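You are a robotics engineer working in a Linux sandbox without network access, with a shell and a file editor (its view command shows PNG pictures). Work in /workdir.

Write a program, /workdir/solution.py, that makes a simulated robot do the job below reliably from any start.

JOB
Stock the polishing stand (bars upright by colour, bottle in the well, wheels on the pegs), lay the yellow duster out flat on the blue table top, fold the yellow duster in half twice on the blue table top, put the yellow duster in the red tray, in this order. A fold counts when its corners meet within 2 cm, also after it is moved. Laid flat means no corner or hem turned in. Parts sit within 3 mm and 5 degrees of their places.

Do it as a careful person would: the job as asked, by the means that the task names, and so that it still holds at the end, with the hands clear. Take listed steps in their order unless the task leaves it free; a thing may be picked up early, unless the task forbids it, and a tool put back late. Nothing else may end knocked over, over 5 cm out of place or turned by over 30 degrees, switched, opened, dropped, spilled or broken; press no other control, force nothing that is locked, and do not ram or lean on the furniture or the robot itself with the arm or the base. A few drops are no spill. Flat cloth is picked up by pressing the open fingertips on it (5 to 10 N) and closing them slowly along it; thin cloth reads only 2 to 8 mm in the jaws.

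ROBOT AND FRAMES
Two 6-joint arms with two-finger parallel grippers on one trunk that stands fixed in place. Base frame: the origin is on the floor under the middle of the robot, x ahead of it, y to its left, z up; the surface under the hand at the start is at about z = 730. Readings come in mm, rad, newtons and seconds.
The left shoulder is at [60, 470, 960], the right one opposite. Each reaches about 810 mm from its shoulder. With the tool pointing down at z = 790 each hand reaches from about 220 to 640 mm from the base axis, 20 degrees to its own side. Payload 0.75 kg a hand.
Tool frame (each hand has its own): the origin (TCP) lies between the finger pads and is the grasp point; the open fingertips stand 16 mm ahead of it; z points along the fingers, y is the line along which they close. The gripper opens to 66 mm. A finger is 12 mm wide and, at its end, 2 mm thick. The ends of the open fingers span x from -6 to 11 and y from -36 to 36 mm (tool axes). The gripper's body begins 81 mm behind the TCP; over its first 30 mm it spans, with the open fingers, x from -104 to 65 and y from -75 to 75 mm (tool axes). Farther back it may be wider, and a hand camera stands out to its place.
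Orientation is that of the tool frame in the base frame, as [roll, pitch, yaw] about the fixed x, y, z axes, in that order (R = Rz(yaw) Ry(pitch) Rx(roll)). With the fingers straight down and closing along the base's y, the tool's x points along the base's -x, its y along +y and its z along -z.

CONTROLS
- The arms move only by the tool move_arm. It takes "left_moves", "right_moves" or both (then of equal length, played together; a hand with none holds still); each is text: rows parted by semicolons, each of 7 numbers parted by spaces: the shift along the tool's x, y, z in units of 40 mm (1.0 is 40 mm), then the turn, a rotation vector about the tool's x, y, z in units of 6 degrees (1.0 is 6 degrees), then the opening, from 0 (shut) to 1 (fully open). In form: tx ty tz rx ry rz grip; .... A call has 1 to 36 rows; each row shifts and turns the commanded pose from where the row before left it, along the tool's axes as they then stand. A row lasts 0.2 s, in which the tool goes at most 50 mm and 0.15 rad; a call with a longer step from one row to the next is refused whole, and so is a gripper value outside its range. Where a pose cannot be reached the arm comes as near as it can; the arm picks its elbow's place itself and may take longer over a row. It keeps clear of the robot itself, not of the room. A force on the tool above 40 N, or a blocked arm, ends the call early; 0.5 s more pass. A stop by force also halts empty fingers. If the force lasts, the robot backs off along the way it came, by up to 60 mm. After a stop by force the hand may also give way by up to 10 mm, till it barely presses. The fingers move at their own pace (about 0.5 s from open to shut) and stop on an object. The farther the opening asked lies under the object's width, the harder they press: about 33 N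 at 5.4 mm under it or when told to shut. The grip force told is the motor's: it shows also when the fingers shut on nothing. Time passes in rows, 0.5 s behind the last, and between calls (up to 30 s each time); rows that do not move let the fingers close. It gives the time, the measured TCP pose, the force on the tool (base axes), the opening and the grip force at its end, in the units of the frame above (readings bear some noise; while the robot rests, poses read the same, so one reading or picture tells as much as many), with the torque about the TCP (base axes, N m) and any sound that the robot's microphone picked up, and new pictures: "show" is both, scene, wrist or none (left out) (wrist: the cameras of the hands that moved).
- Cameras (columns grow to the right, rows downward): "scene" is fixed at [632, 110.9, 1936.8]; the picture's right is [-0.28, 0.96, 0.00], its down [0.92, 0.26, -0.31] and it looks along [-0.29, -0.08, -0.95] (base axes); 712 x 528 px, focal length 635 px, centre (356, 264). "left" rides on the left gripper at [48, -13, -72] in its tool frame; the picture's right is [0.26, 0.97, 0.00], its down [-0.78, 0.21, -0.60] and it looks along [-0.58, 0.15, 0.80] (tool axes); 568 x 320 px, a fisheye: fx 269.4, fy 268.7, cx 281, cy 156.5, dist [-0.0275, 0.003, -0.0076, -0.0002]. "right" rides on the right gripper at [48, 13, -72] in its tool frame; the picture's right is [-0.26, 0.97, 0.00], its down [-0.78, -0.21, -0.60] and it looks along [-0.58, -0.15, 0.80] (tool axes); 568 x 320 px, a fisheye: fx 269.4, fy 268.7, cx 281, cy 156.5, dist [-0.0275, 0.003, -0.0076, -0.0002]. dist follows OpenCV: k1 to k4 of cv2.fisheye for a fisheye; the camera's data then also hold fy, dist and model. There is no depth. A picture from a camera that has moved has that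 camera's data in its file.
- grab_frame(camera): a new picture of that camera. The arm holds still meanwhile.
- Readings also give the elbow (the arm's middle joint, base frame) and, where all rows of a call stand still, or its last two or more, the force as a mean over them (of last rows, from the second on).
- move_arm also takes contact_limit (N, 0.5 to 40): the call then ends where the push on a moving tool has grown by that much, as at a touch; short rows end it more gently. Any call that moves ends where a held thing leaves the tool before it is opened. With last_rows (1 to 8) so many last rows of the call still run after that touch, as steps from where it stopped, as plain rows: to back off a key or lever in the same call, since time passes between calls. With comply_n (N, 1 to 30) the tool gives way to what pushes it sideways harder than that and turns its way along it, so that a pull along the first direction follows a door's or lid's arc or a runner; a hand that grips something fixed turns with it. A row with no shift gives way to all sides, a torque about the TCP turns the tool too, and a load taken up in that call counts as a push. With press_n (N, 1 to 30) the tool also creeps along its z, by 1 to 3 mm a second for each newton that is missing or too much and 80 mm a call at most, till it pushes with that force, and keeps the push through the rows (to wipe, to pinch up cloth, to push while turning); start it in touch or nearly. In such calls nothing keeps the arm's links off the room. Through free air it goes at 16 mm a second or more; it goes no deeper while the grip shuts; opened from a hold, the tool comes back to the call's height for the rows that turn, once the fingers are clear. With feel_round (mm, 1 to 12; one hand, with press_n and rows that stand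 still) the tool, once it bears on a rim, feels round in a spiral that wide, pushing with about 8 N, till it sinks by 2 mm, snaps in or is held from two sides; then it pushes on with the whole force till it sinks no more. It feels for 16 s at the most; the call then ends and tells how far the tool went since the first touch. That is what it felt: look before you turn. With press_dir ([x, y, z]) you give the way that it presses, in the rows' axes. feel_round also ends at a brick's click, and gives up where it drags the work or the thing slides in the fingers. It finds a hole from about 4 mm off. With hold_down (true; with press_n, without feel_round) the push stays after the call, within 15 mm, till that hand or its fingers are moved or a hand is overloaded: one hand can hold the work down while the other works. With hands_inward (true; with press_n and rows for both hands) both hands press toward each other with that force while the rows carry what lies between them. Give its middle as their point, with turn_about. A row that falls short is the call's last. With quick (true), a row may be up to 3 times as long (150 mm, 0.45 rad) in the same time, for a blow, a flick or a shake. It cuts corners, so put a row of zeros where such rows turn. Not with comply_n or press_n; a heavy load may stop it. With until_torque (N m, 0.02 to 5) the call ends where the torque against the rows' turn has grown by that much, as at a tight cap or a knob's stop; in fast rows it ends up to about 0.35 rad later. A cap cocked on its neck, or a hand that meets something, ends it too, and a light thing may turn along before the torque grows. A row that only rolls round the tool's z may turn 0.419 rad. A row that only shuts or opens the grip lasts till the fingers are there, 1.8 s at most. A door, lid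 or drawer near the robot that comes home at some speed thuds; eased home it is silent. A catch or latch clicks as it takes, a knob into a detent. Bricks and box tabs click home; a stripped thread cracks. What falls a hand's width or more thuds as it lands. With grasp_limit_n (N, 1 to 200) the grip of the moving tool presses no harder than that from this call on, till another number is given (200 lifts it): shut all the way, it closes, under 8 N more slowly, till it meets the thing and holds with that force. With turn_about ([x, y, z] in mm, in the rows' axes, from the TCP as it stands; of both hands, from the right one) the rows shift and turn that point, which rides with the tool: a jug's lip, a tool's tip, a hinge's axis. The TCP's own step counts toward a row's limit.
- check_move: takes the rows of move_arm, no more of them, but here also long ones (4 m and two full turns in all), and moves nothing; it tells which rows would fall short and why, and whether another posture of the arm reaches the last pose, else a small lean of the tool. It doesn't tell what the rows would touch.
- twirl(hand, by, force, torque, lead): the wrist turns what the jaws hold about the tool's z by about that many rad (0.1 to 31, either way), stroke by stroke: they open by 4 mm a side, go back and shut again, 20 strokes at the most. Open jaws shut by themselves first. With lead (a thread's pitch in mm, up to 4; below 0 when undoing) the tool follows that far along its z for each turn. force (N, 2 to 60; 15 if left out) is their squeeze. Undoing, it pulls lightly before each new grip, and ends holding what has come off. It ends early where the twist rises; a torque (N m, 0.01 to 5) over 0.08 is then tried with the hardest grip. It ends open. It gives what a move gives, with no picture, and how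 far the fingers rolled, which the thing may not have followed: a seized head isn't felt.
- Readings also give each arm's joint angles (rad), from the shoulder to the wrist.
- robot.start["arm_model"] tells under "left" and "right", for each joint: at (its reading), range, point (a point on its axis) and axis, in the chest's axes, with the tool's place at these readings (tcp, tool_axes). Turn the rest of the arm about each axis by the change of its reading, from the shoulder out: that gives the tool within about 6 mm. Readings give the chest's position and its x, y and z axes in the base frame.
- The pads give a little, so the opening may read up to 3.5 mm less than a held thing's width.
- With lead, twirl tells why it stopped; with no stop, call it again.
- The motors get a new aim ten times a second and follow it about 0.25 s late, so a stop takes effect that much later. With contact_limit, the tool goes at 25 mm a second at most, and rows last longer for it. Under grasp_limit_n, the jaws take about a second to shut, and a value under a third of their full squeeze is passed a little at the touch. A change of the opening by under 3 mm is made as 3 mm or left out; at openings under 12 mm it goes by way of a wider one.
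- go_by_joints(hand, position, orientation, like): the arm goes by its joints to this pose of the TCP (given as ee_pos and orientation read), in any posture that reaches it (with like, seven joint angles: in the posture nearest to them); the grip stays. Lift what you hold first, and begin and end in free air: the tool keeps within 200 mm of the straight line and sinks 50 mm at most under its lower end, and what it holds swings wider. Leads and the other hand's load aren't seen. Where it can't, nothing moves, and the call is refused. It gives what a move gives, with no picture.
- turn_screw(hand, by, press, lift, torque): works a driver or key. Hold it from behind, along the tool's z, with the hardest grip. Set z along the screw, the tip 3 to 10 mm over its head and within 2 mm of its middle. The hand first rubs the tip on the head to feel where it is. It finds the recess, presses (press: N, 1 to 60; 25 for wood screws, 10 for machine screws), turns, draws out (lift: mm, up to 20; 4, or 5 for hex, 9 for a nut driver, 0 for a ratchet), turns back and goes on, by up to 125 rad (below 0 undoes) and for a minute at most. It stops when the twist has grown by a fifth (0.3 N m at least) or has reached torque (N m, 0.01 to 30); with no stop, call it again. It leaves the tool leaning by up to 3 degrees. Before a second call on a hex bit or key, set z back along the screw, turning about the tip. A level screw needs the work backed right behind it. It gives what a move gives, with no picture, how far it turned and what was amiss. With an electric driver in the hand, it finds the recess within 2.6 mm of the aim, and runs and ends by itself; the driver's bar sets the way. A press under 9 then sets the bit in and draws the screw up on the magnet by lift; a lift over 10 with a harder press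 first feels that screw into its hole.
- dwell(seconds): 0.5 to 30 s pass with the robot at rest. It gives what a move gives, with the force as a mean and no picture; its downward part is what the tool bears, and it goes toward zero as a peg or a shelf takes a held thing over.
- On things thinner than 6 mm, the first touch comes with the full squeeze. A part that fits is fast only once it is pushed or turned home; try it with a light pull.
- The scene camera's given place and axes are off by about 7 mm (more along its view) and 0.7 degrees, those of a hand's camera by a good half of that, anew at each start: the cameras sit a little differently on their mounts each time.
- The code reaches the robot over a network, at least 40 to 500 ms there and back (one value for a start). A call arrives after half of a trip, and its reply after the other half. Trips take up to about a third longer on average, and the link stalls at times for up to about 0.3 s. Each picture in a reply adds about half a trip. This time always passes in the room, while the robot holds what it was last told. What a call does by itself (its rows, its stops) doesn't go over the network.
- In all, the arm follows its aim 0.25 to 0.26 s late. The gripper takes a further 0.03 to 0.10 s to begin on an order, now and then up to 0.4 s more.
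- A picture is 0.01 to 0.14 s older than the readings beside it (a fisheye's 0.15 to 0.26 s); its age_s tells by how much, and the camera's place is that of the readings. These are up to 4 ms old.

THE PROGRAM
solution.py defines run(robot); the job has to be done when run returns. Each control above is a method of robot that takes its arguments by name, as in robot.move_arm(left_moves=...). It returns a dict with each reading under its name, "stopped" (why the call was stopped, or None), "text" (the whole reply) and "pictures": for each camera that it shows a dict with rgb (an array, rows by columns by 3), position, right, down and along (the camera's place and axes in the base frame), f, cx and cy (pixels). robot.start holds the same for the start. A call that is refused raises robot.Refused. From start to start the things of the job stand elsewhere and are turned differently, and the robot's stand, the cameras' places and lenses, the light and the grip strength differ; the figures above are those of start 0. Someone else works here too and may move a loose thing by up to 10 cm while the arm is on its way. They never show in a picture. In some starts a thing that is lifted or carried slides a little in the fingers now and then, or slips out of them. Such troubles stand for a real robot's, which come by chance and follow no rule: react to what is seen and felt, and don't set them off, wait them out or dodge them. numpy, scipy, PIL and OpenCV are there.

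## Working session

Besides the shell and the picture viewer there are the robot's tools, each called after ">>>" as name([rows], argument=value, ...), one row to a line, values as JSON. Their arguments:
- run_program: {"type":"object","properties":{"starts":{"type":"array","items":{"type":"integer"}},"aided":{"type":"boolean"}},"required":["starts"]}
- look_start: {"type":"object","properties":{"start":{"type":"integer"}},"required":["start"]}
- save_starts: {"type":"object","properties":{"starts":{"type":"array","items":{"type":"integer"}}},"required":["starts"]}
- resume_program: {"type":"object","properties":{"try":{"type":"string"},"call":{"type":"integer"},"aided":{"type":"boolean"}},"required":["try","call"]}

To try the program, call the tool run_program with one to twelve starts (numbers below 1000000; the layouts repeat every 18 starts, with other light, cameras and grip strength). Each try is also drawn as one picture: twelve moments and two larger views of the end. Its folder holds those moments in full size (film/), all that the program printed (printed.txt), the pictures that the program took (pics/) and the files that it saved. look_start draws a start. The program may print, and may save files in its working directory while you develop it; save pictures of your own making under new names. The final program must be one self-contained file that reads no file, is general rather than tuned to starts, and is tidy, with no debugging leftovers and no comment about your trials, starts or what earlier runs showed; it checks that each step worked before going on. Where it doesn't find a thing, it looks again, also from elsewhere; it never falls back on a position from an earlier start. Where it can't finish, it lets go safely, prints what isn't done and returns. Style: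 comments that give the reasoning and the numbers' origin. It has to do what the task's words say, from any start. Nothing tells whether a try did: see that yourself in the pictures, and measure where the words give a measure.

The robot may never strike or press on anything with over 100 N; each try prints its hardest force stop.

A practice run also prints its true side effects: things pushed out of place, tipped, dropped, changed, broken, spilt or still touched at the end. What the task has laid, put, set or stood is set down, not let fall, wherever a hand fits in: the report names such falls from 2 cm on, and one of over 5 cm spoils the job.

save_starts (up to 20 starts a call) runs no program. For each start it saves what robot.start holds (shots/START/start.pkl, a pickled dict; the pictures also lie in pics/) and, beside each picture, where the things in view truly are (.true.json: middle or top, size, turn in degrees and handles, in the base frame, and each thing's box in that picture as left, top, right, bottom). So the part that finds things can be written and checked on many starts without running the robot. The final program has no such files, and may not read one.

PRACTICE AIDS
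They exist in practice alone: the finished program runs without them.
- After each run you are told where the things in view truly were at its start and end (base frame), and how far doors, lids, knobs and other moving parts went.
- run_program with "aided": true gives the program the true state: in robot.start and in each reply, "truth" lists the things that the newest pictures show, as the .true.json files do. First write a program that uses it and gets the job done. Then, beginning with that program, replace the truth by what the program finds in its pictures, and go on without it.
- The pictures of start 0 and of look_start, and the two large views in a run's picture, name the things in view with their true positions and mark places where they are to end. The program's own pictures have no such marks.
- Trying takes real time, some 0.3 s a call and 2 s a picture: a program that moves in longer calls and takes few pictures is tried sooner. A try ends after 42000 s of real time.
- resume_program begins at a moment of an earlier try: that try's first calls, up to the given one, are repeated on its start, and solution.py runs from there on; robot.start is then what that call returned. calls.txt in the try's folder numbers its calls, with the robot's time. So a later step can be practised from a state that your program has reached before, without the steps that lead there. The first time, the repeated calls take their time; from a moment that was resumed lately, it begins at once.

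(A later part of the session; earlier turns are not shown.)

View /workdir/v/a.png

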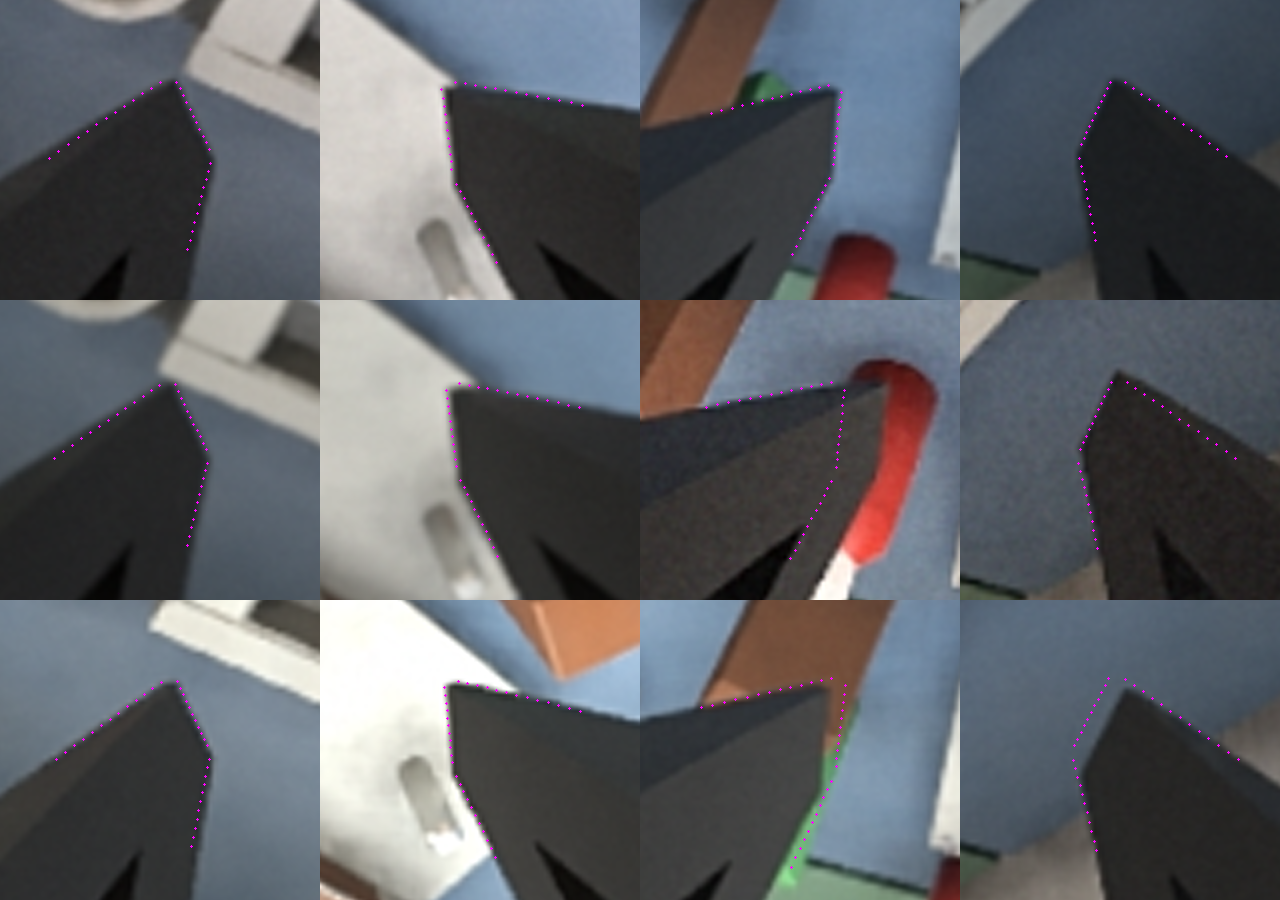

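```bash
cd /workdir && python3 - <<'EOF'
import re
p='src/30_world.py';s=open(p).read()
a=s.index('    def sight_fingers');b=s.index('    def sight_table')
s=s[:a]+'''    def sight_fingers(self, views):
        """Match the fingertips' outline, which ties the camera's mount to the jaws.

        In the mean of several pictures the dark fingers stay sharp and all else blurs to grey.
        """
        arm = views[0].arm
        mean = View(dict(views[0].picture, rgb=np.mean([view.rgb for view in views], 0)), views[0].pose)
        mean.arm = arm
        edges, guess = fingertip_edges(arm.width), self.given[arm.name]
        trials = [guess.moved(shift) for shift in itertools.product(range(-8, 9), range(-8, 9), range(-8, 9, 4))]
        trial = max(trials, key=lambda pose: edge_score(mean, pose, edges[::2]))
        x, hits, sought = fit_edges(mean, edges, trial.moved, [3.0] * 3, (6, 4, 3, 2))
        note("fingers seen", arm.name, hits, sought, trial.moved(x).p - guess.p)
        if hits > 0.5 * sought:
            self.sightings += 2 * [("fingers", Matches(mean, trial.moved(x), edges, 2))]

'''+s[b:]
s=s.replace("views, seen, tips = [], 0, 0","views, seen = [], 0")
s=s.replace("                tips += tips < 2 and self.sight_fingers(views[-1])\n","")
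s=s.replace("                    tips += tips < 3 and self.sight_fingers(views[-1])\n","")
s=s.replace("            self.park(arm)\n            earlier","            self.park(arm)\n            self.sight_fingers(views)\n            earlier")
a=s.index('def fingertip_edges');b=s.index('STAND_EDGES, TABLE')
s=s[:a]+s[a:b].replace('BLUE','LIGHT')+s[b:]
open(p,'w').write(s)
p='src/20_vision.py';s=open(p).read()
s=s.replace("RED, GREEN, BLUE, BLUISH, ANY = (1, 0, 0), (0, 1, 0), (0, 0, 1), (-1.5, 0, 1.5), (0, 0, 0)","RED, GREEN, BLUE = (1, 0, 0), (0, 1, 0), (0, 0, 1)\nBLUISH, LIGHT, ANY = (-1.5, 0, 1.5), (0.4, 0.4, 0.4), (0, 0, 0)")
s=s.replace("        self.rgb = np.asarray(picture[\"rgb\"], np.float32)\n","        self.picture, self.rgb = picture, np.asarray(picture[\"rgb\"], np.float32)\n")
open(p,'w').write(s)
p='src/10_arm.py';s=open(p).read()
s=s.replace('''# Friction leaves each joint this far behind its aim, against the way it last moved
# (half the gap between step responses in the two directions; rad, shoulder to wrist).
PLAY = np.array([3.5, 16.0, 5.0, 1.0, 3.0, 1.5]) * 1e-3
''','')
s=s.replace('''    def aims(self, path):''','''    def play(self, q):
        """How far friction leaves each joint behind its aim: half the gap between the step responses
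        in the two directions. It grows with the load, so at the shoulder with the wrist's reach."""
        reach = norm((self.joints_at(q)[1] - self.shoulder)[:2])
        return np.array([2.2, 2.5 + 0.028 * reach, 4.0, 2.0, 2.0, 1.0]) * 1e-3

    def aims(self, path):''')
s=s.replace("self.read_q + PLAY * side","self.read_q + self.play(last) * side").replace("q - self.offset + PLAY * side","q - self.offset + self.play(q) * side")
open(p,'w').write(s)
EOF
python3 build.py && cat > dev/t6.py <<'EOF'
from replay import *
lib.note=lambda *a:print(*a)
ims=[]
for st in (0,5,11,17):
    w=World(Mock(st));V=views('005_start%d'%st,w)
    for arm in w.arms:
        vs=[v for v in V[:13] if v.arm is arm]
        w.sightings=[];w.sight_fingers(vs)
EOF
cd dev && python3 t6.py
```

```text
fingers seen left 57 70 [ 3.8  2.2 -3.8]
fingers seen right 53 70 [-4.5 -0.2  0.3]
fingers seen left 52 70 [-0.7  1.4 -7.5]
fingers seen right 57 70 [-0.3 -0.2 -3.4]
fingers seen left 52 70 [-4.  -1.   8.3]
fingers seen right 60 70 [ 3.  -2.1 -0.7]
fingers seen left 54 70 [-1.3  1.9 -2.7]
fingers seen right 53 70 [-0.9  2.1 -7.6]
```

```bash
cd /workdir && python3 - <<'EOF'
p='src/30_world.py';s=open(p).read()
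s=s.replace('"scene": [6.0] * 3 + [0.7 * DEG] * 3','"scene": [6.0, 6.0, 12.0] + [0.7 * DEG] * 3')
s=s.replace('[3.0] * 3 + [0.3 * DEG] * 3','[4.0, 4.0, 6.0] + [0.3 * DEG] * 3')
s=s.replace("range(-8, 9), range(-8, 9), range(-8, 9, 4))","range(-10, 11), range(-8, 9), range(-12, 13, 4))")
open(p,'w').write(s)
EOF
cat >> dev/debug.py <<'EOF'
class _P(pickle.Pickler):
    def persistent_id(s, o):
        if isinstance(o, Pose): return ('Pose', o.p, o.R)
        if isinstance(o, Arm): return ('Arm', o.name)
        if isinstance(o, (View, Matches, Spy)): return ('none',)
        return None
def checkpoint(w, tag=''):
    note('CHECKPOINT', tag)
    d = {k: v for k, v in w.__dict__.items() if k not in ('robot', 'sightings', 'left', 'right', 'arms')}
    _P(open('ck%03d.pkl' % _STATE['n'], 'wb')).dump(dict(w=d, arms={a.name: a.__dict__ for a in w.arms}, n=_STATE['n'], truth=w.robot.truth))
def restore(cls, robot, path):
    w = cls.__new__(cls); w.robot = Spy(robot); w.left = Arm.__new__(Arm); w.right = Arm.__new__(Arm); w.arms = (w.left, w.right); w.sightings = []
    class U(pickle.Unpickler):
        def persistent_load(s, i): return Pose(i[1], i[2]) if i[0] == 'Pose' else getattr(w, i[1]) if i[0] == 'Arm' else None
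    d = U(open(path, 'rb')).load(); w.__dict__.update(d['w'])
    for k, v in d['arms'].items(): getattr(w, k).__dict__.update(v)
    _STATE['n'] = d['n']
    if not w.robot.truth: w.robot.truth = d['truth']
    return w
def resumed(robot):
    """Path of the checkpoint named in dev/resume.txt if this run is a resumed one."""
    return '/workdir/runs/' + open('/workdir/dev/resume.txt').read().strip() if robot.start['time'] > 0.5 else None
def true(w, name): return [t for t in (w.robot.truth or []) if t['name'] == name]
def cloth_truth(w, tag=''):
    t = true(w, 'yellow duster')
    if not t: note(tag, 'no cloth truth'); return None
    c = np.array(t[0]['own_corners']); c[:, 2] -= 730
    note(tag, 'CLOTH', c.astype(int).tolist(), 'sides', np.round(norm(c - np.roll(c, -1, 0))).astype(int).tolist(), 'top', t[0]['top_z'] - 730, 'open', t[0].get('lies_open'))
    return c
EOF
python3 - <<'EOF'
import json,numpy as np
for s in range(18):
    T=json.load(open('/workdir/shots/%d/pics/000_scene.true.json'%s))['things']
    t=[x for x in T if x['name']=='blue table top'][0]['top'][:2]
    d=[x for x in T if x['name']=='yellow duster']
    if d:
        d=d[0];c=np.array(d['own_corners'])-[*t,730]
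        print(s,t,c.astype(int).tolist(),d['top_z']-730,d['lies_open'])
    else: print(s,t)
EOF
cat > dev/main_c1.py <<'EOF'
def pinch(w, arm, xy, yaw, lean=0.0, opening=40.0, force=7.0, over=60):
    R = hand_turn(yaw, lean)
    tip = Pose(at(xy, 0) - R @ np.array([3.4, 0, TIP]), R)
    w.play({arm: arm.swing(tip.raised(over))}, {arm: opening})
    w.settle({arm: tip.raised(over)}, 2, 1)
    w.go(arm, tip.raised(6), speed=15)
    w.look(arm)
    here = arm.pose
    w.play({arm: [here] * 6}, press_n=force, press_dir=list(arm.aim_R.T @ -UP))
    note('pressed', arm.pose.p - tip.p, arm.force)
    here = arm.pose
    w.play({arm: [here] * 10}, {arm: list(np.linspace(opening, 0, 9)[1:])}, press_n=force, press_dir=list(arm.aim_R.T @ -UP))
    note('shut', arm.pose.p - tip.p, arm.force, arm.width)
    return tip

def run(robot):
    w = World(Spy(robot))
    w.calibrate()
    for k, v in w.errors.items(): note(k, np.r_[v[:3], np.degrees(v[3:])] if 'mount' in k or k == 'scene' else np.degrees(v) if len(v) == 6 else v)
    note('stand', w.stand.p, w.stand.yaw / DEG, 'table', w.table.p, w.table.yaw / DEG, [t['top'] for t in w.robot.start['truth'] if t['name'] == 'blue table top'])
    w.look(); checkpoint(w)
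    c = cloth_truth(w)
    mid = c[:, :2].mean(0)
    tips = {}
    for arm, k in ((w.left, 3), (w.right, 1)):
        xy = c[k, :2] + 18 * unit(mid - c[k, :2])
        yaw = np.arctan2(*(xy - arm.shoulder[:2])[::-1])
        for lean in np.arange(0, 46, 5) * DEG:
            if arm.room(Pose(at(xy, 110), hand_turn(yaw, lean))) > 0.02: break
        note(arm.name, xy, yaw / DEG, lean / DEG)
        tips[arm] = pinch(w, arm, xy, yaw, lean, over=90)
        w.go(arm, tips[arm].raised(40), speed=15); w.look(arm); note('width', arm.width); cloth_truth(w)
    w.look(); cloth_truth(w); checkpoint(w)
    m = (c[1, :2] + c[3, :2]) / 2
    for half, h in ((150, 150), (175, 260)):
        w.play({a: line(a.pose, Pose(at((450, m[1] + s * half), h), tips[a].R), 15) for a, s in ((w.left, 1), (w.right, -1))})
        w.look(); w.look(w.left); w.look(w.right); cloth_truth(w); note(w.left.width, w.right.width, w.left.force, w.right.force)
    checkpoint(w)
EOF
python3 build.py dev/main_c1.py
```

```text
0 [493.0, 80.0] [[34, -21, 1], [15, -117, 3], [-35, 24, 69], [68, 117, 1]] 69.0 0.3
1 [442.0, 30.0] [[79, -12, 1], [44, -111, 39], [-8, 12, 33], [105, 119, 1]] 44.0 0.29
2 [442.0, 130.0] [[65, 7, 1], [39, -103, 24], [-29, 32, 29], [65, 155, 1]] 46.0 0.32
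3 [492.0, 230.0] [[57, -1, 1], [23, -106, 3], [-14, 30, 34], [110, 141, 1]] 45.0 0.3
4 [493.0, 130.0] [[-61, -1, 1], [-76, -117, 6], [-154, 46, 33], [-41, 133, 1]] 46.0 0.3
5 [442.0, 30.0] [[42, -19, 1], [15, -115, 2], [-12, 51, 33], [108, 146, 1]] 49.0 0.3
6 [442.0, 130.0] [[47, 8, 1], [-23, -71, 32], [-25, 73, 55], [93, 146, 1]] 55.0 0.24
7 [393.0, 80.0] [[52, -18, 1], [24, -126, 3], [14, 86, 36], [100, 109, 1]] 50.0 0.31
8 [492.0, 180.0] [[-26, -16, 1], [-91, -82, 40], [-65, 39, 30], [44, 101, 1]] 50.0 0.31
9 [442.0, 30.0] [[45, -29, 1], [2, -136, 1], [-47, 20, 27], [105, 97, 1]] 66.0 0.32
10 [442.0, 80.0] [[34, -1, 1], [30, -104, 1], [-32, -3, 60], [43, 160, 1]] 64.0 0.27
11 [442.0, 130.0] [[32, 1, 1], [11, -95, 24], [-13, 48, 74], [92, 128, 1]] 74.0 0.31
12 [393.0, 30.0] [[70, -20, 1], [50, -126, 3], [-27, 1, 16], [101, 131, 1]] 41.0 0.28
13 [442.0, 130.0] [[-10, 3, 1], [-48, -95, 2], [-70, 59, 30], [53, 124, 1]] 67.0 0.32
14 [493.0, 180.0] [[35, -26, 4], [9, -125, 3], [-22, 34, 41], [75, 107, 1]] 59.0 0.3
15 [442.0, 30.0] [[5, -15, 1], [-44, -119, 16], [-55, 37, 36], [68, 102, 1]] 46.0 0.31
16 [442.0, 80.0] [[-7, -3, 1], [-25, -107, 1], [-89, 39, 22], [5, 134, 2]] 43.0 0.32
17 [493.0, 230.0] [[42, -18, 1], [37, -138, 1], [-57, -9, 37], [63, 116, 1]] 57.0 0.3
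```

>>> run_program(starts=[0], aided=true)

```text
start 0: the program ran to its end; ended at 136 s after 52 calls; force stops 0; side effects: duster is still touched; picture: runs/007_start0/film.png
truly, at the start (base frame, mm): compound bar middle [380.0, -221.0, 766.0], turned -118.0 degrees; compound bar middle [386.0, -277.0, 766.0], turned 44.0 degrees; compound bar middle [316.0, 28.0, 766.0], turned 109.0 degrees; felt wheel middle [332.0, -69.0, 739.0], turned 58.0 degrees; felt wheel middle [305.0, -216.0, 739.0], turned 76.0 degrees; felt wheel middle [303.0, -331.0, 739.0], turned 110.0 degrees; polish bottle middle [433.0, -381.0, 770.0], turned -48.0 degrees; yellow duster middle [505.0, 97.0, 750.0], its own corners [[527.0, 59.0, 731.0], [508.0, -37.0, 733.0], [458.0, 104.0, 799.0], [561.0, 197.0, 731.0]], 30% lying open; blue table top top [493.0, 80.0, 730.0], turned 90.0 degrees; red tray top [450.0, 375.0, 734.0], turned 90.0 degrees; red tray middle [450.0, 375.0, 742.0], turned -90.0 degrees
truly, at the end (base frame, mm): compound bar middle [380.0, -221.0, 766.0], turned -118.0 degrees; compound bar middle [386.0, -277.0, 766.0], turned 44.0 degrees; compound bar middle [316.0, 28.0, 766.0], turned 109.0 degrees; felt wheel middle [332.0, -69.0, 739.0], turned 58.0 degrees; felt wheel middle [305.0, -216.0, 739.0], turned 76.0 degrees; felt wheel middle [303.0, -331.0, 739.0], turned 110.0 degrees; polish bottle middle [433.0, -381.0, 770.0], turned -48.0 degrees; yellow duster middle [425.0, 114.0, 947.0], its own corners [[411.0, 80.0, 796.0], [433.0, -93.0, 974.0], [351.0, 159.0, 969.0], [433.0, 274.0, 922.0]], 30% lying open; blue table top top [493.0, 80.0, 730.0], turned 90.0 degrees; red tray top [450.0, 375.0, 734.0],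 turned 90.0 degrees; red tray middle [450.0, 375.0, 742.0], turned -90.0 degrees
truly, parts that move: brown spares box left lid wing turns from 90 (shut) to 0 (open) degrees: 0 at the start, 0 to 0 on the way, 0 at the end; brown spares box lid flap turns from 90 (shut) to 0 (open) degrees: 0 at the start, 0 to 0 on the way, 0 at the end; brown spares box lid turns from 90 (shut) to 0 (open) degrees: 0 at the start, 0 to 0 on the way, 0 at the end; brown spares box left back ear turns from 90 (shut) to 0 (open) degrees: 0 at the start, 0 to 0 on the way, 0 at the end; brown spares box back wall turns from 90 (shut) to 0 (open) degrees: -0 at the start, -0 to -0 on the way, -0 at the end; brown spares box right lid wing turns from 90 (shut) to 0 (open) degrees: 0 at the start, 0 to 0 on the way, 0 at the end; brown spares box right back ear turns from 90 (shut) to 0 (open) degrees: 0 at the start, 0 to 0 on the way, 0 at the end
```

```bash
cd /workdir && cat runs/007_start0/out.txt | tail -42 | cut -c1-250; ls runs/007_start0/pics/*.png | tail -12; python3 mont.py 3 0.75 $(ls runs/007_start0/pics/*.png | tail -12)
```

```text
[2 4s 5w] scene stand 435 467 [ 529.7 -231.1  730. ] [493.9  79.2 730. ]
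[4 11s 10w] stand seen right 314 331
[6 15s 13w] stand seen right 398 412
[8 20s 17w] stand seen right 370 386
[10 27s 22w] stand seen right 427 444
[13 37s 28w] fingers seen right 53 70 [-4.5 -0.2  0.2]
[15 45s 36w] stand seen left 431 464
[17 49s 39w] stand seen left 441 467
[19 54s 43w] stand seen left 322 444
[21 58s 46w] stand seen left 388 467
[26 76s 58w] fingers seen left 57 70 [ 3.8  2.2 -3.8]
[26 76s 61w] scene [-4.7 -8.   5.3  0.5  0.2 -0.7]
[26 76s 61w] stand [-12.2   0.3  -0. ]
[26 76s 61w] table [-8.3  3.2 -0. ]
[26 76s 61w] left [-0.8  0.   0.   1.1 -0.   0.5]
[26 76s 61w] left mount [ 5.2  2.8 -4.   0.1 -0.7  0.2]
[26 76s 61w] right [-0.9  0.2  0.2  1.4  1.6  1.3]
[26 76s 61w] right mount [-4.2 -0.2 -0.8  0.2  0.1 -0.1]
[26 76s 61w] stand [ 519.8 -233.8  730. ] -0.56 table [487.7  78.  730. ] -0.45 [[493.0, 80.0, 730.0]]
[27 76s 63w] CHECKPOINT 
[27 76s 63w]  CLOTH [[527, 59, 1], [508, -37, 3], [458, 104, 69], [561, 197, 1]] sides [98, 164, 155, 142] top 69.00 open 0.30
[27 76s 63w] left [554.2 180.3] -30.38 0.00
[32 90s 77w] pressed [-0.8 -2.1  1.3] [-2.7  1.5 11.4]
[33 104s 127w] shut [-0.  -3.2  1.6] [-4.3  2.9  8.6] 3.50
[35 106s 136w] width 3.20
[35 106s 136w]  CLOTH [[527, 58, 1], [506, -38, 1], [465, 118, 55], [564, 202, 1]] sides [98, 170, 141, 149] top 61.00 open 0.31
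[35 106s 136w] right [508.8 -19. ] 45.14 15.00
[40 118s 166w] pressed [2.3 0.4 1.2] [-7.9 -9.1 10.6]
[41 122s 178w] shut [0.3 6.4 1.2] [ 5.5  7.2 10.8] 2.20
[43 124s 186w] width 2.20
[43 124s 186w]  CLOTH [[527, 58, 1], [502, -38, 34], [465, 117, 54], [559, 223, 1]] sides [105, 161, 151, 168] top 70.00 open 0.31
[44 124s 188w]  CLOTH [[527, 58, 1], [503, -38, 34], [465, 117, 54], [559, 223, 1]] sides [104, 161, 151, 168] top 70.00 open 0.31
[44 124s 188w] CHECKPOINT 
[48 129s 210w]  CLOTH [[493, 81, 1], [443, -80, 136], [379, 157, 53], [437, 268, 81]] sides [216, 259, 128, 211] top 157.00 open 0.28
[48 129s 210w] 3.40 2.20 [ 9.1 -5.3 -1.7] [ 7.6  9.6 -2.7]
[52 134s 235w]  CLOTH [[410, 80, 66], [433, -93, 244], [351, 159, 239], [433, 274, 192]] sides [249, 265, 149, 232] top 271.00 open 0.30
[52 134s 235w] 3.40 2.20 [ 0.  -5.6 -4.4] [ 3.1  8.2 -2.6]
[52 134s 235w] CHECKPOINT 
runs/007_start0/pics/035_scene.png
runs/007_start0/pics/040_left.png
runs/007_start0/pics/046_left.png
runs/007_start0/pics/051_right.png
runs/007_start0/pics/056_right.png
runs/007_start0/pics/057_scene.png
runs/007_start0/pics/059_scene.png
runs/007_start0/pics/060_left.png
runs/007_start0/pics/061_right.png
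runs/007_start0/pics/063_scene.png
runs/007_start0/pics/064_left.png
runs/007_start0/pics/065_right.png
```

View /workdir/v/a.png

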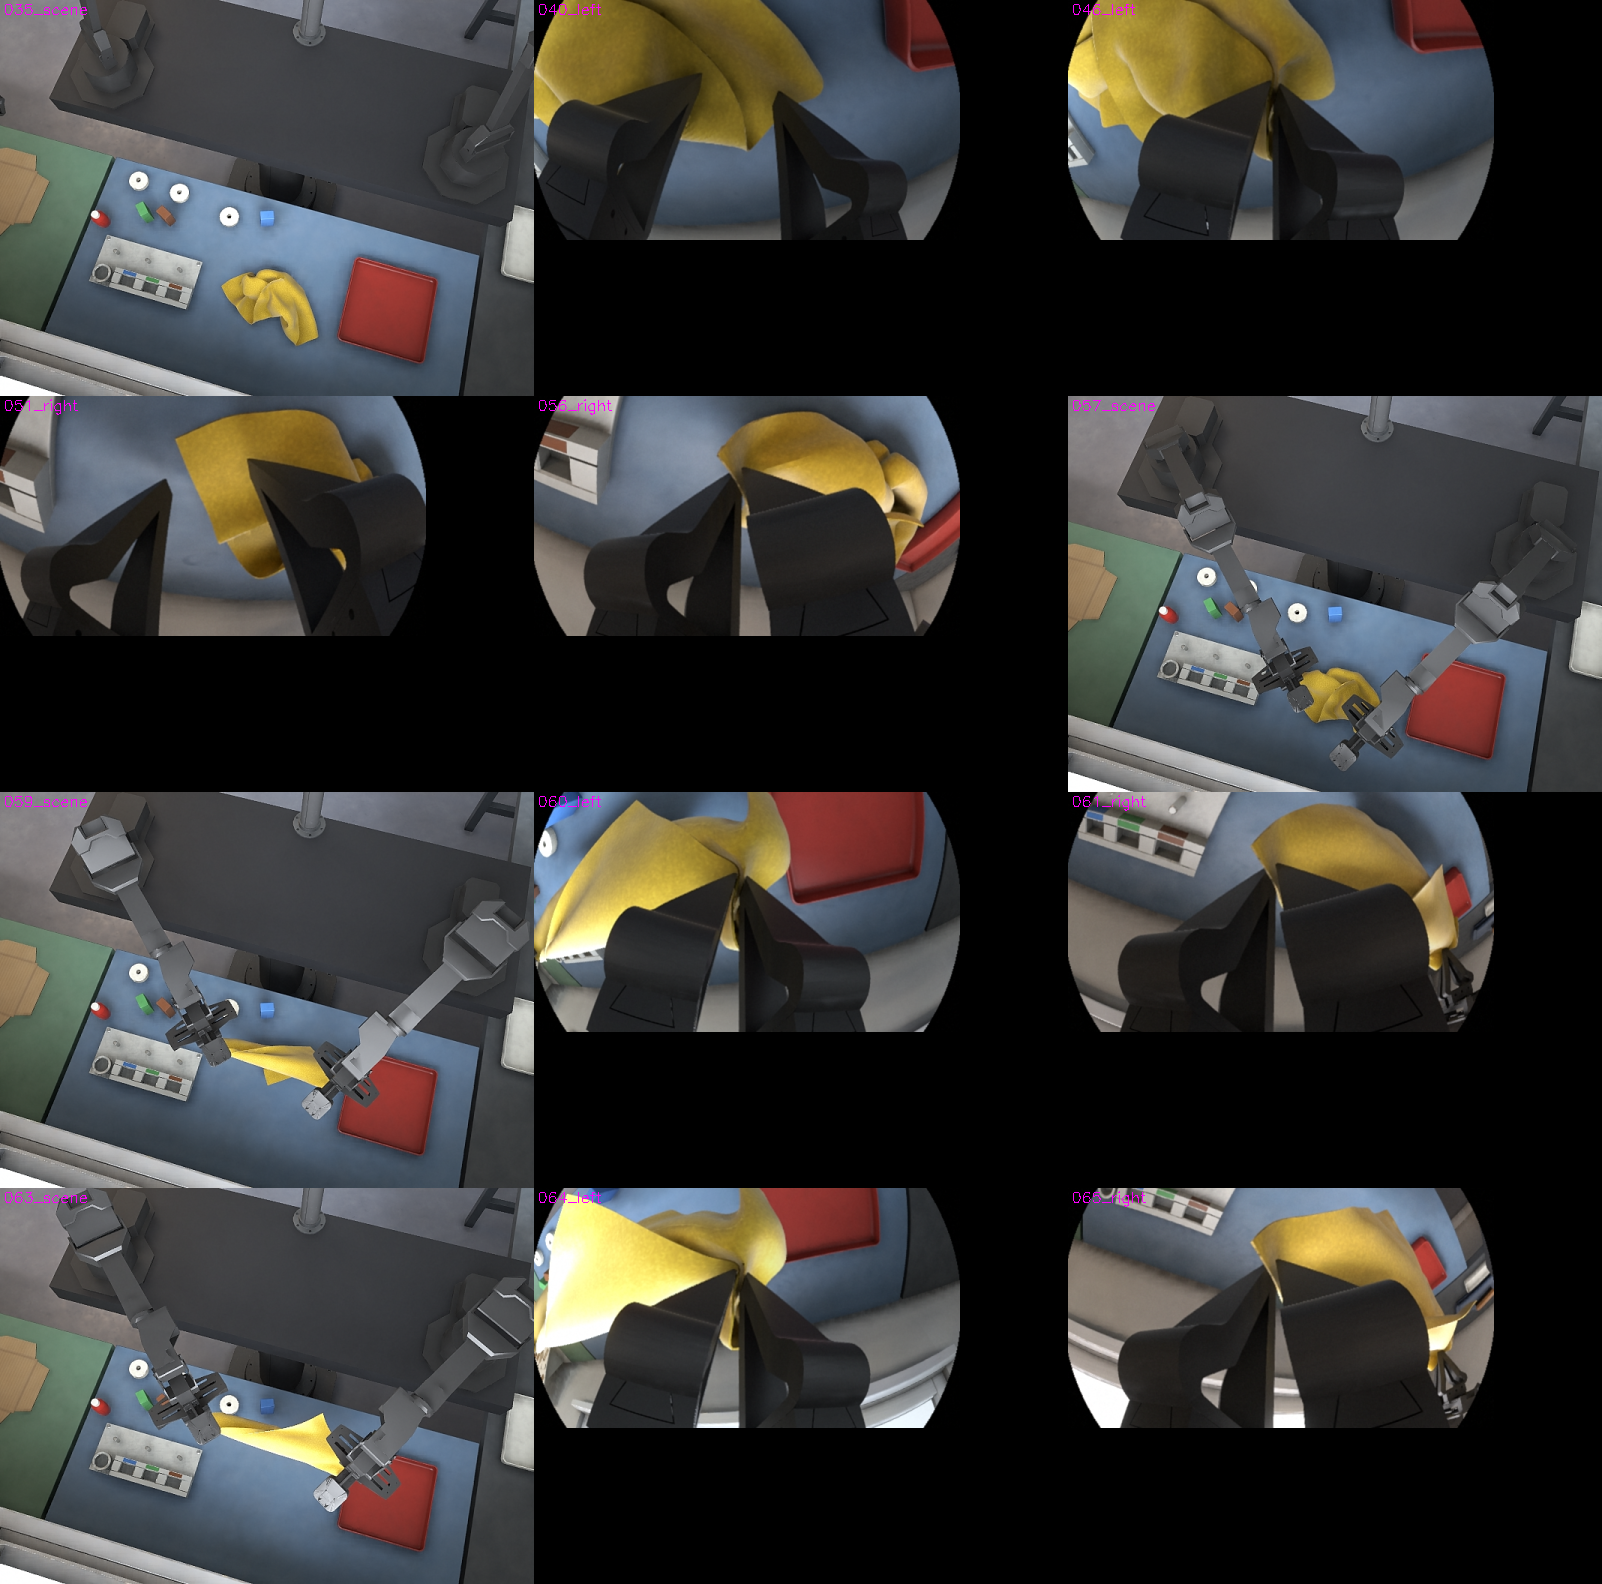

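```bash
cd /workdir
cat > dev/main_c2.py <<'EOF'
def run(robot):
    w = restore(World, robot, resumed(robot))
    L, R = w.left, w.right
    w.play({R: line(R.pose, Pose(at((430, 20), 400), R.pose.R), 25), L: line(L.pose, Pose(at((450, 250), 400), L.pose.R), 25)})
    w.play({L: [L.pose] * 3}, {L: 66})
    w.play({L: L.swing(Pose(at((400, 380), 300), hand_turn(-90 * DEG, 45 * DEG)))})
    w.robot.dwell(seconds=1.0)
    w.look(); w.look(L); cloth_truth(w)
    w.go(R, Pose(at((590, 60), 420), hand_turn(45 * DEG, 45 * DEG)), speed=20)
    w.look(); w.look(L); cloth_truth(w); note(R.pose.p)
    checkpoint(w)
    w.go(R, Pose(at((320, 130), 25), hand_turn(65 * DEG, 25 * DEG)), speed=15)
    w.play({R: [R.pose] * 3}, {R: 40})
    w.go(R, R.pose.raised(150))
    w.park(R); w.look(L)
    w.park()
    w.look(); cloth_truth(w)
    checkpoint(w)
EOF
python3 build.py dev/main_c2.py; echo 007_start0/ck052.pkl > dev/resume.txt; tail -3 runs/007_start0/calls.txt
```

```text
50 134.2 s grab_frame
51 134.9 s grab_frame
52 135.6 s grab_frame
```

>>> resume_program(try="007_start0", call=52, aided=true)

```text
start 0: the program ran to its end; ended at 169 s after 16 calls; force stops 0; side effects: none; picture: runs/008_start0/film.png
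truly, at the start (base frame, mm): compound bar middle [380.0, -221.0, 766.0], turned -118.0 degrees; compound bar middle [386.0, -277.0, 766.0], turned 44.0 degrees; compound bar middle [316.0, 28.0, 766.0], turned 109.0 degrees; felt wheel middle [332.0, -69.0, 739.0], turned 58.0 degrees; felt wheel middle [305.0, -216.0, 739.0], turned 76.0 degrees; felt wheel middle [303.0, -331.0, 739.0], turned 110.0 degrees; polish bottle middle [433.0, -381.0, 770.0], turned -48.0 degrees; yellow duster middle [505.0, 97.0, 750.0], its own corners [[527.0, 59.0, 731.0], [508.0, -37.0, 733.0], [458.0, 104.0, 799.0], [561.0, 197.0, 731.0]], 30% lying open; blue table top top [493.0, 80.0, 730.0], turned 90.0 degrees; red tray top [450.0, 375.0, 734.0], turned 90.0 degrees; red tray middle [450.0, 375.0, 742.0], turned -90.0 degrees
truly, at the end (base frame, mm): compound bar middle [380.0, -221.0, 766.0], turned -118.0 degrees; compound bar middle [386.0, -277.0, 766.0], turned 44.0 degrees; compound bar middle [316.0, 28.0, 766.0], turned 109.0 degrees; felt wheel middle [332.0, -69.0, 739.0], turned 58.0 degrees; felt wheel middle [305.0, -216.0, 739.0], turned 76.0 degrees; felt wheel middle [303.0, -331.0, 739.0], turned 110.0 degrees; polish bottle middle [433.0, -381.0, 770.0], turned -48.0 degrees; yellow duster middle [426.0, 90.0, 742.0], its own corners [[550.0, 24.0, 731.0], [291.0, 57.0, 746.0], [505.0, 64.0, 742.0], [487.0, 83.0, 731.0]], 32% lying open; blue table top top [493.0, 80.0, 730.0], turned 90.0 degrees; red tray top [450.0, 375.0, 734.0], turned 90.0 degrees; red tray middle [450.0, 375.0, 742.0], turned -90.0 degrees
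truly, parts that move: brown spares box left lid wing turns from 90 (shut) to 0 (open) degrees: 0 at the start, 0 to 0 on the way, 0 at the end; brown spares box lid flap turns from 90 (shut) to 0 (open) degrees: 0 at the start, 0 to 0 on the way, 0 at the end; brown spares box lid turns from 90 (shut) to 0 (open) degrees: 0 at the start, 0 to 0 on the way, 0 at the end; brown spares box left back ear turns from 90 (shut) to 0 (open) degrees: 0 at the start, 0 to 0 on the way, 0 at the end; brown spares box back wall turns from 90 (shut) to 0 (open) degrees: -0 at the start, -0 to -0 on the way, -0 at the end; brown spares box right lid wing turns from 90 (shut) to 0 (open) degrees: 0 at the start, 0 to 0 on the way, 0 at the end
```

```bash
cd /workdir && cat runs/008_start0/out.txt | tail -42 | cut -c1-250; python3 mont.py 3 0.75 $(ls runs/008_start0/pics/*.png | tail -6)
```

```text
[58 148s 262w]  CLOTH [[427, -85, 91], [400, -47, 351], [416, -83, 125], [398, 48, 1]] sides [264, 229, 181, 163] top 366.00 open 0.17
[61 152s 275w]  CLOTH [[589, -28, 98], [537, 2, 343], [584, -22, 129], [509, 67, 1]] sides [252, 220, 173, 158] top 371.00 open 0.17
[61 152s 275w] [ 539.8    5.6 1099.7]
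[61 152s 275w] CHECKPOINT 
[62 161s 293w] STOP stopped in row 30 (right hand): the arm was blocked; the commanded pose is now the measured one
[62 161s 293w] TEXT stops so far: 1
[63 163s 297w] TEXT stops so far: 1
[64 165s 299w] TEXT stops so far: 1
[65 167s 299w] TEXT right hand out of reach, approached as far as the arm can: row 1 (row 1: joint 3 at its end (1 is at the shoulder); short by 12.0 mm and 0.017 rad) / stops so far: 1
[67 169s 301w] TEXT right hand out of reach, approached as far as the arm can: row 1 (row 1: joint 3 at its end (1 is at the shoulder); short by 19.0 mm and 0.035 rad) / stops so far: 1
[68 169s 302w]  CLOTH [[550, 24, 1], [291, 57, 16], [505, 64, 12], [487, 83, 1]] sides [262, 214, 28, 86] top 47.00 open 0.32
[68 169s 302w] CHECKPOINT 
```

View /workdir/v/a.png

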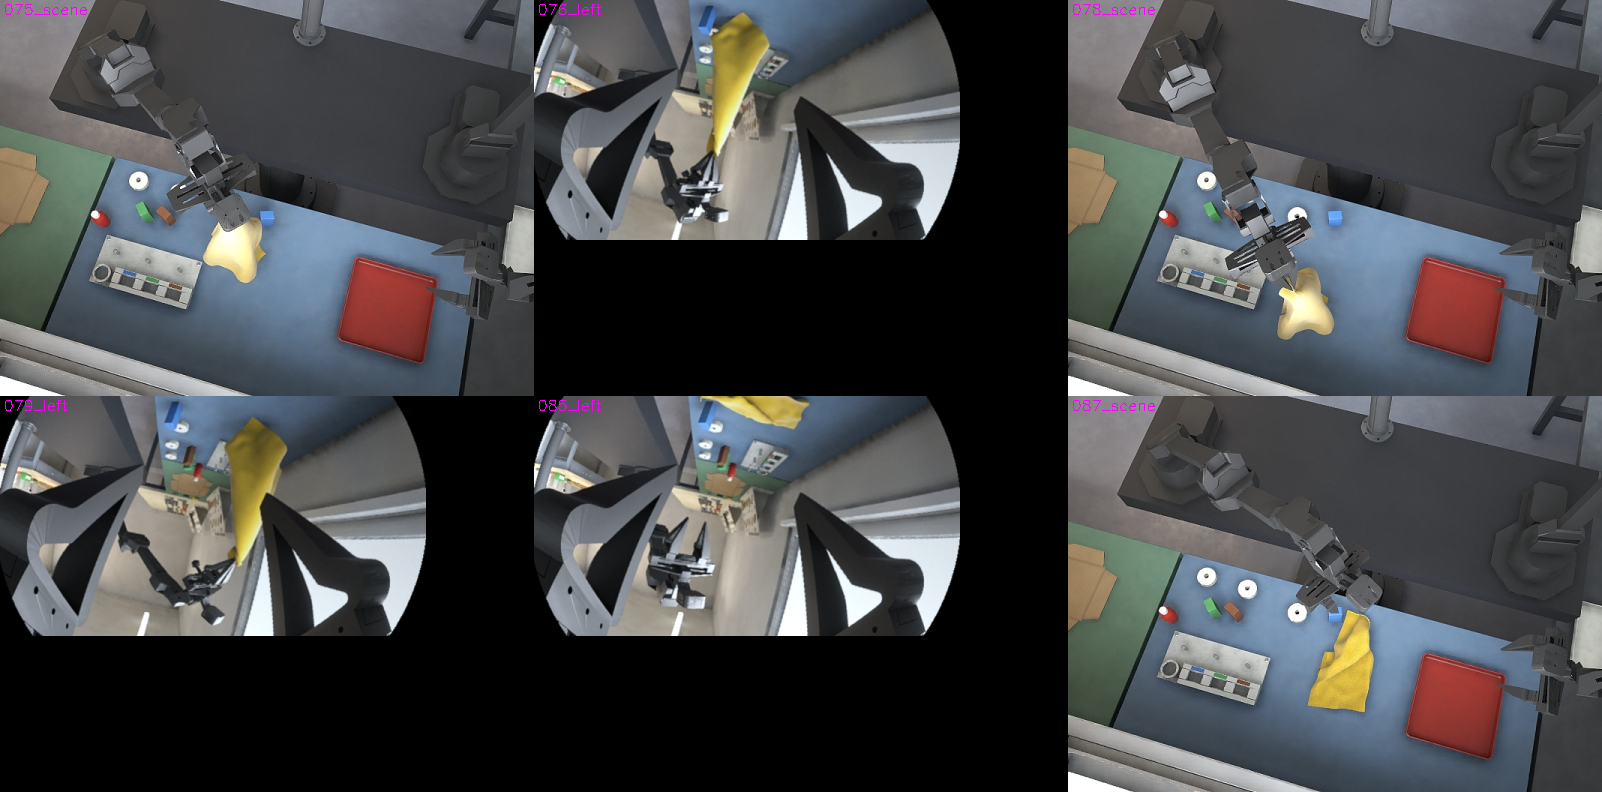

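```bash
cd /workdir
cat > dev/t7.py <<'EOF'
from off import *
a=Arm('right',pickle.load(open('/workdir/shots/0/start.pkl','rb')))
print(a.upper,a.fore,a.hand,a.crook,a.shoulder);np.set_printoptions(precision=2);print(a.low,a.high)
import json
T=json.load(open('/workdir/shots/0/pics/000_scene.true.json'))['things']
ims=[]
for f in sorted(glob.glob('/workdir/runs/007_start0/v0*.pkl'))[1:6]:
    v=load(f)
    for t in T:
        if t['name'] in('polish bottle',) or t.get('centre')==[305.0,-216.0,739.0]:
            c=np.array(t['centre']);p=v.project(c)
            if v.shows(p[None],10)[0]:
                s=4;im=img(v,s);x,y=(p*s).astype(int);print(f,t['name'],norm(c-v.pose.p))
                ims.append(im[max(0,y-200):y+200,max(0,x-200):x+200])
show(ims,4)
EOF
cd dev; python3 t7.py
```

```text
305.8602622113569 300.0995834718869 199.72503598697884 0.19574041453136448 [  60.  -470.   959.9]
[-2.97 -1.74  0.5  -2.    0.2  -2.97] [2.99 1.16 2.75 2.   2.14 2.99]
/workdir/runs/007_start0/v004.pkl polish bottle 251.4376500442804
/workdir/runs/007_start0/v010.pkl felt wheel 347.4795237960146
/workdir/runs/007_start0/v012.pkl felt wheel 231.16411849411543
```

View /workdir/v/a.png

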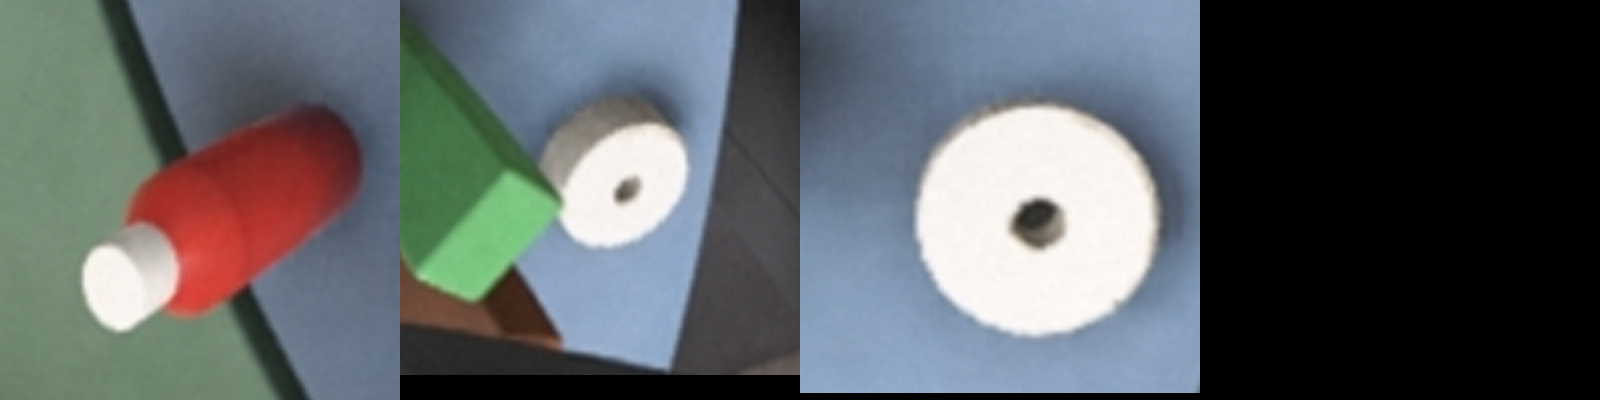

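```bash
cd /workdir && cat > dev/t8.py <<'EOF'
from off import *
ims=[]
for f,st in (('007_start0/v004',0),('007_start0/v015',0),('007_start0/v017',0)):
    v=load('/workdir/runs/%s.pkl'%f)
    red=[b for b in blobs(v.painted('red'),100)]
    c0=np.array([433,-381,730.])
    p=v.project(c0+[0,0,30]);b=min(red,key=lambda b:norm(mask_pixels(b).mean(0)-p))
    prof=[(16,0),(16,50),(15,56),(12.5,62),(8.5,66)]
    body=np.vstack([ring(r,z) for r,z in prof])
    cont=max(cv2.findContours(b.astype(np.uint8),cv2.RETR_EXTERNAL,cv2.CHAIN_APPROX_NONE)[0],key=len)[:,0].astype(float)
    def res(x):
        h=cv2.convexHull(v.project(body+c0+[*x,0]).astype(np.float32))
        return softened(np.array([cv2.pointPolygonTest(h,tuple(q),True) for q in cont]),1.)
    x=least_squares(res,[-5.,-3.],diff_step=0.05).x;print(x)
    s=8 if norm(c0-v.pose.p)<300 else 12;im=img(v,s)
    for r,z in prof+[(8.5,80)]: dots(im,v.project(ring(r,z)+c0+[*x,0]),s,(0,255,255))
    X,Y=(v.project(c0+[*x,40])*s).astype(int);ims.append(im[max(0,Y-300):Y+300,max(0,X-330):X+330])
show(ims[:2],2)
EOF
cd dev; python3 t8.py
```

```text
[5.5 0.4]Traceback (most recent call last):
  File "/workdir/dev/t8.py", line 7, in <module>
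    p=v.project(c0+[0,0,30]);b=min(red,key=lambda b:norm(mask_pixels(b).mean(0)-p))
                               ~~~^^^^^^^^^^^^^^^^^^^^^^^^^^^^^^^^^^^^^^^^^^^^^^^^^
ValueError: min() iterable argument is empty
```

View /workdir/v/a.png

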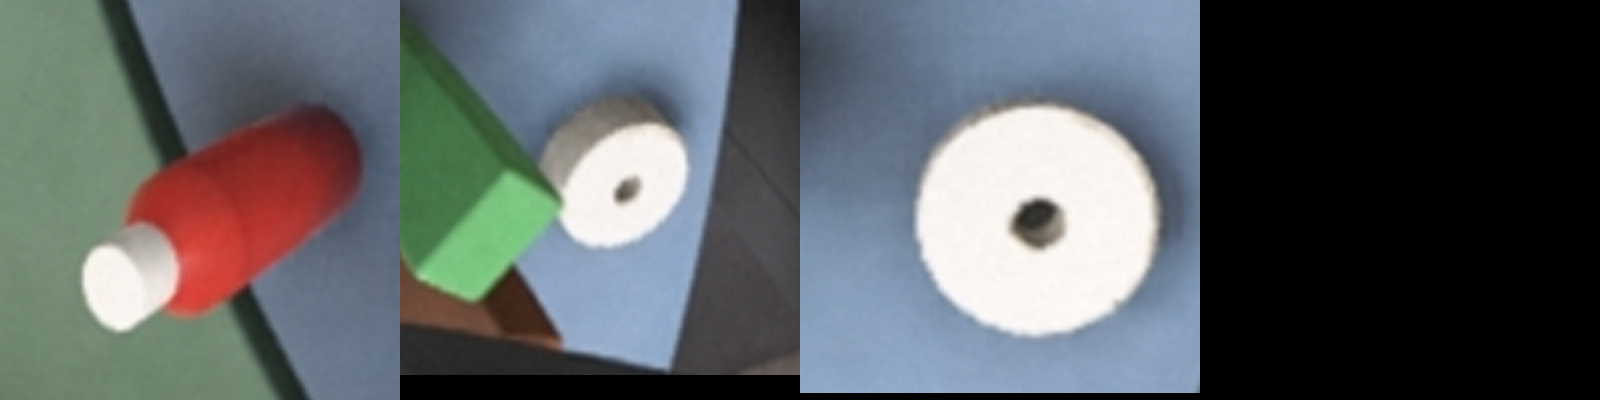

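```bash
cd /workdir && cat >> dev/replay.py <<'EOF'
def loadck(path,w):
    class U(pickle.Unpickler):
        def persistent_load(s, i): return Pose(i[1], i[2]) if i[0] == 'Pose' else getattr(w, i[1]) if i[0] == 'Arm' else None
    d=U(open(path,'rb')).load();w.__dict__.update(d['w'])
    for k,v in d['arms'].items(): getattr(w,k).__dict__.update(v)
    return w
def truth(st): return json.load(open('/workdir/shots/%d/pics/000_scene.true.json'%st))['things']
EOF
cat > dev/t8.py <<'EOF'
from replay import *
ims=[]
w=loadck('/workdir/runs/007_start0/ck027.pkl',World(Mock(0)));V=views('007_start0',w)
for v in V[1:12]:
    red=[b for b in blobs(v.painted('red'),100)]
    c0=np.array([433,-381,730.])
    p=v.project(c0+[0,0,30])
    if not red or not v.shows(p[None],15)[0]: continue
    b=min(red,key=lambda b:norm(mask_pixels(b).mean(0)-p))
    prof=[(16,0),(16,50),(15,56),(12.5,62),(8.5,66)]
    body=np.vstack([ring(r,z) for r,z in prof])
    cont=max(cv2.findContours(b.astype(np.uint8),cv2.RETR_EXTERNAL,cv2.CHAIN_APPROX_NONE)[0],key=len)[:,0].astype(float)
    def res(x):
        h=cv2.convexHull(v.project(body+c0+[*(x-10),0]).astype(np.float32))
        return softened(np.array([cv2.pointPolygonTest(h,tuple(q),True) for q in cont]),1.)
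    x=least_squares(res,[5.,7.],diff_step=0.05).x-10;print(v.n,x)
    s=7 if norm(c0-v.pose.p)<300 else 12;im=img(v,s)
    for r,z in prof+[(8.5,80)]: dots(im,v.project(ring(r,z)+c0+[*x,0]),s,(0,255,255))
    X,Y=(v.project(c0+[*x,40])*s).astype(int);ims.append(im[max(0,Y-280):Y+280,max(0,X-300):X+300])
show(ims[:2],2)
EOF
cd dev; python3 t8.py
```

```text
5 [-6.9 -5.2]
22 [-9.3 -8.7]
```

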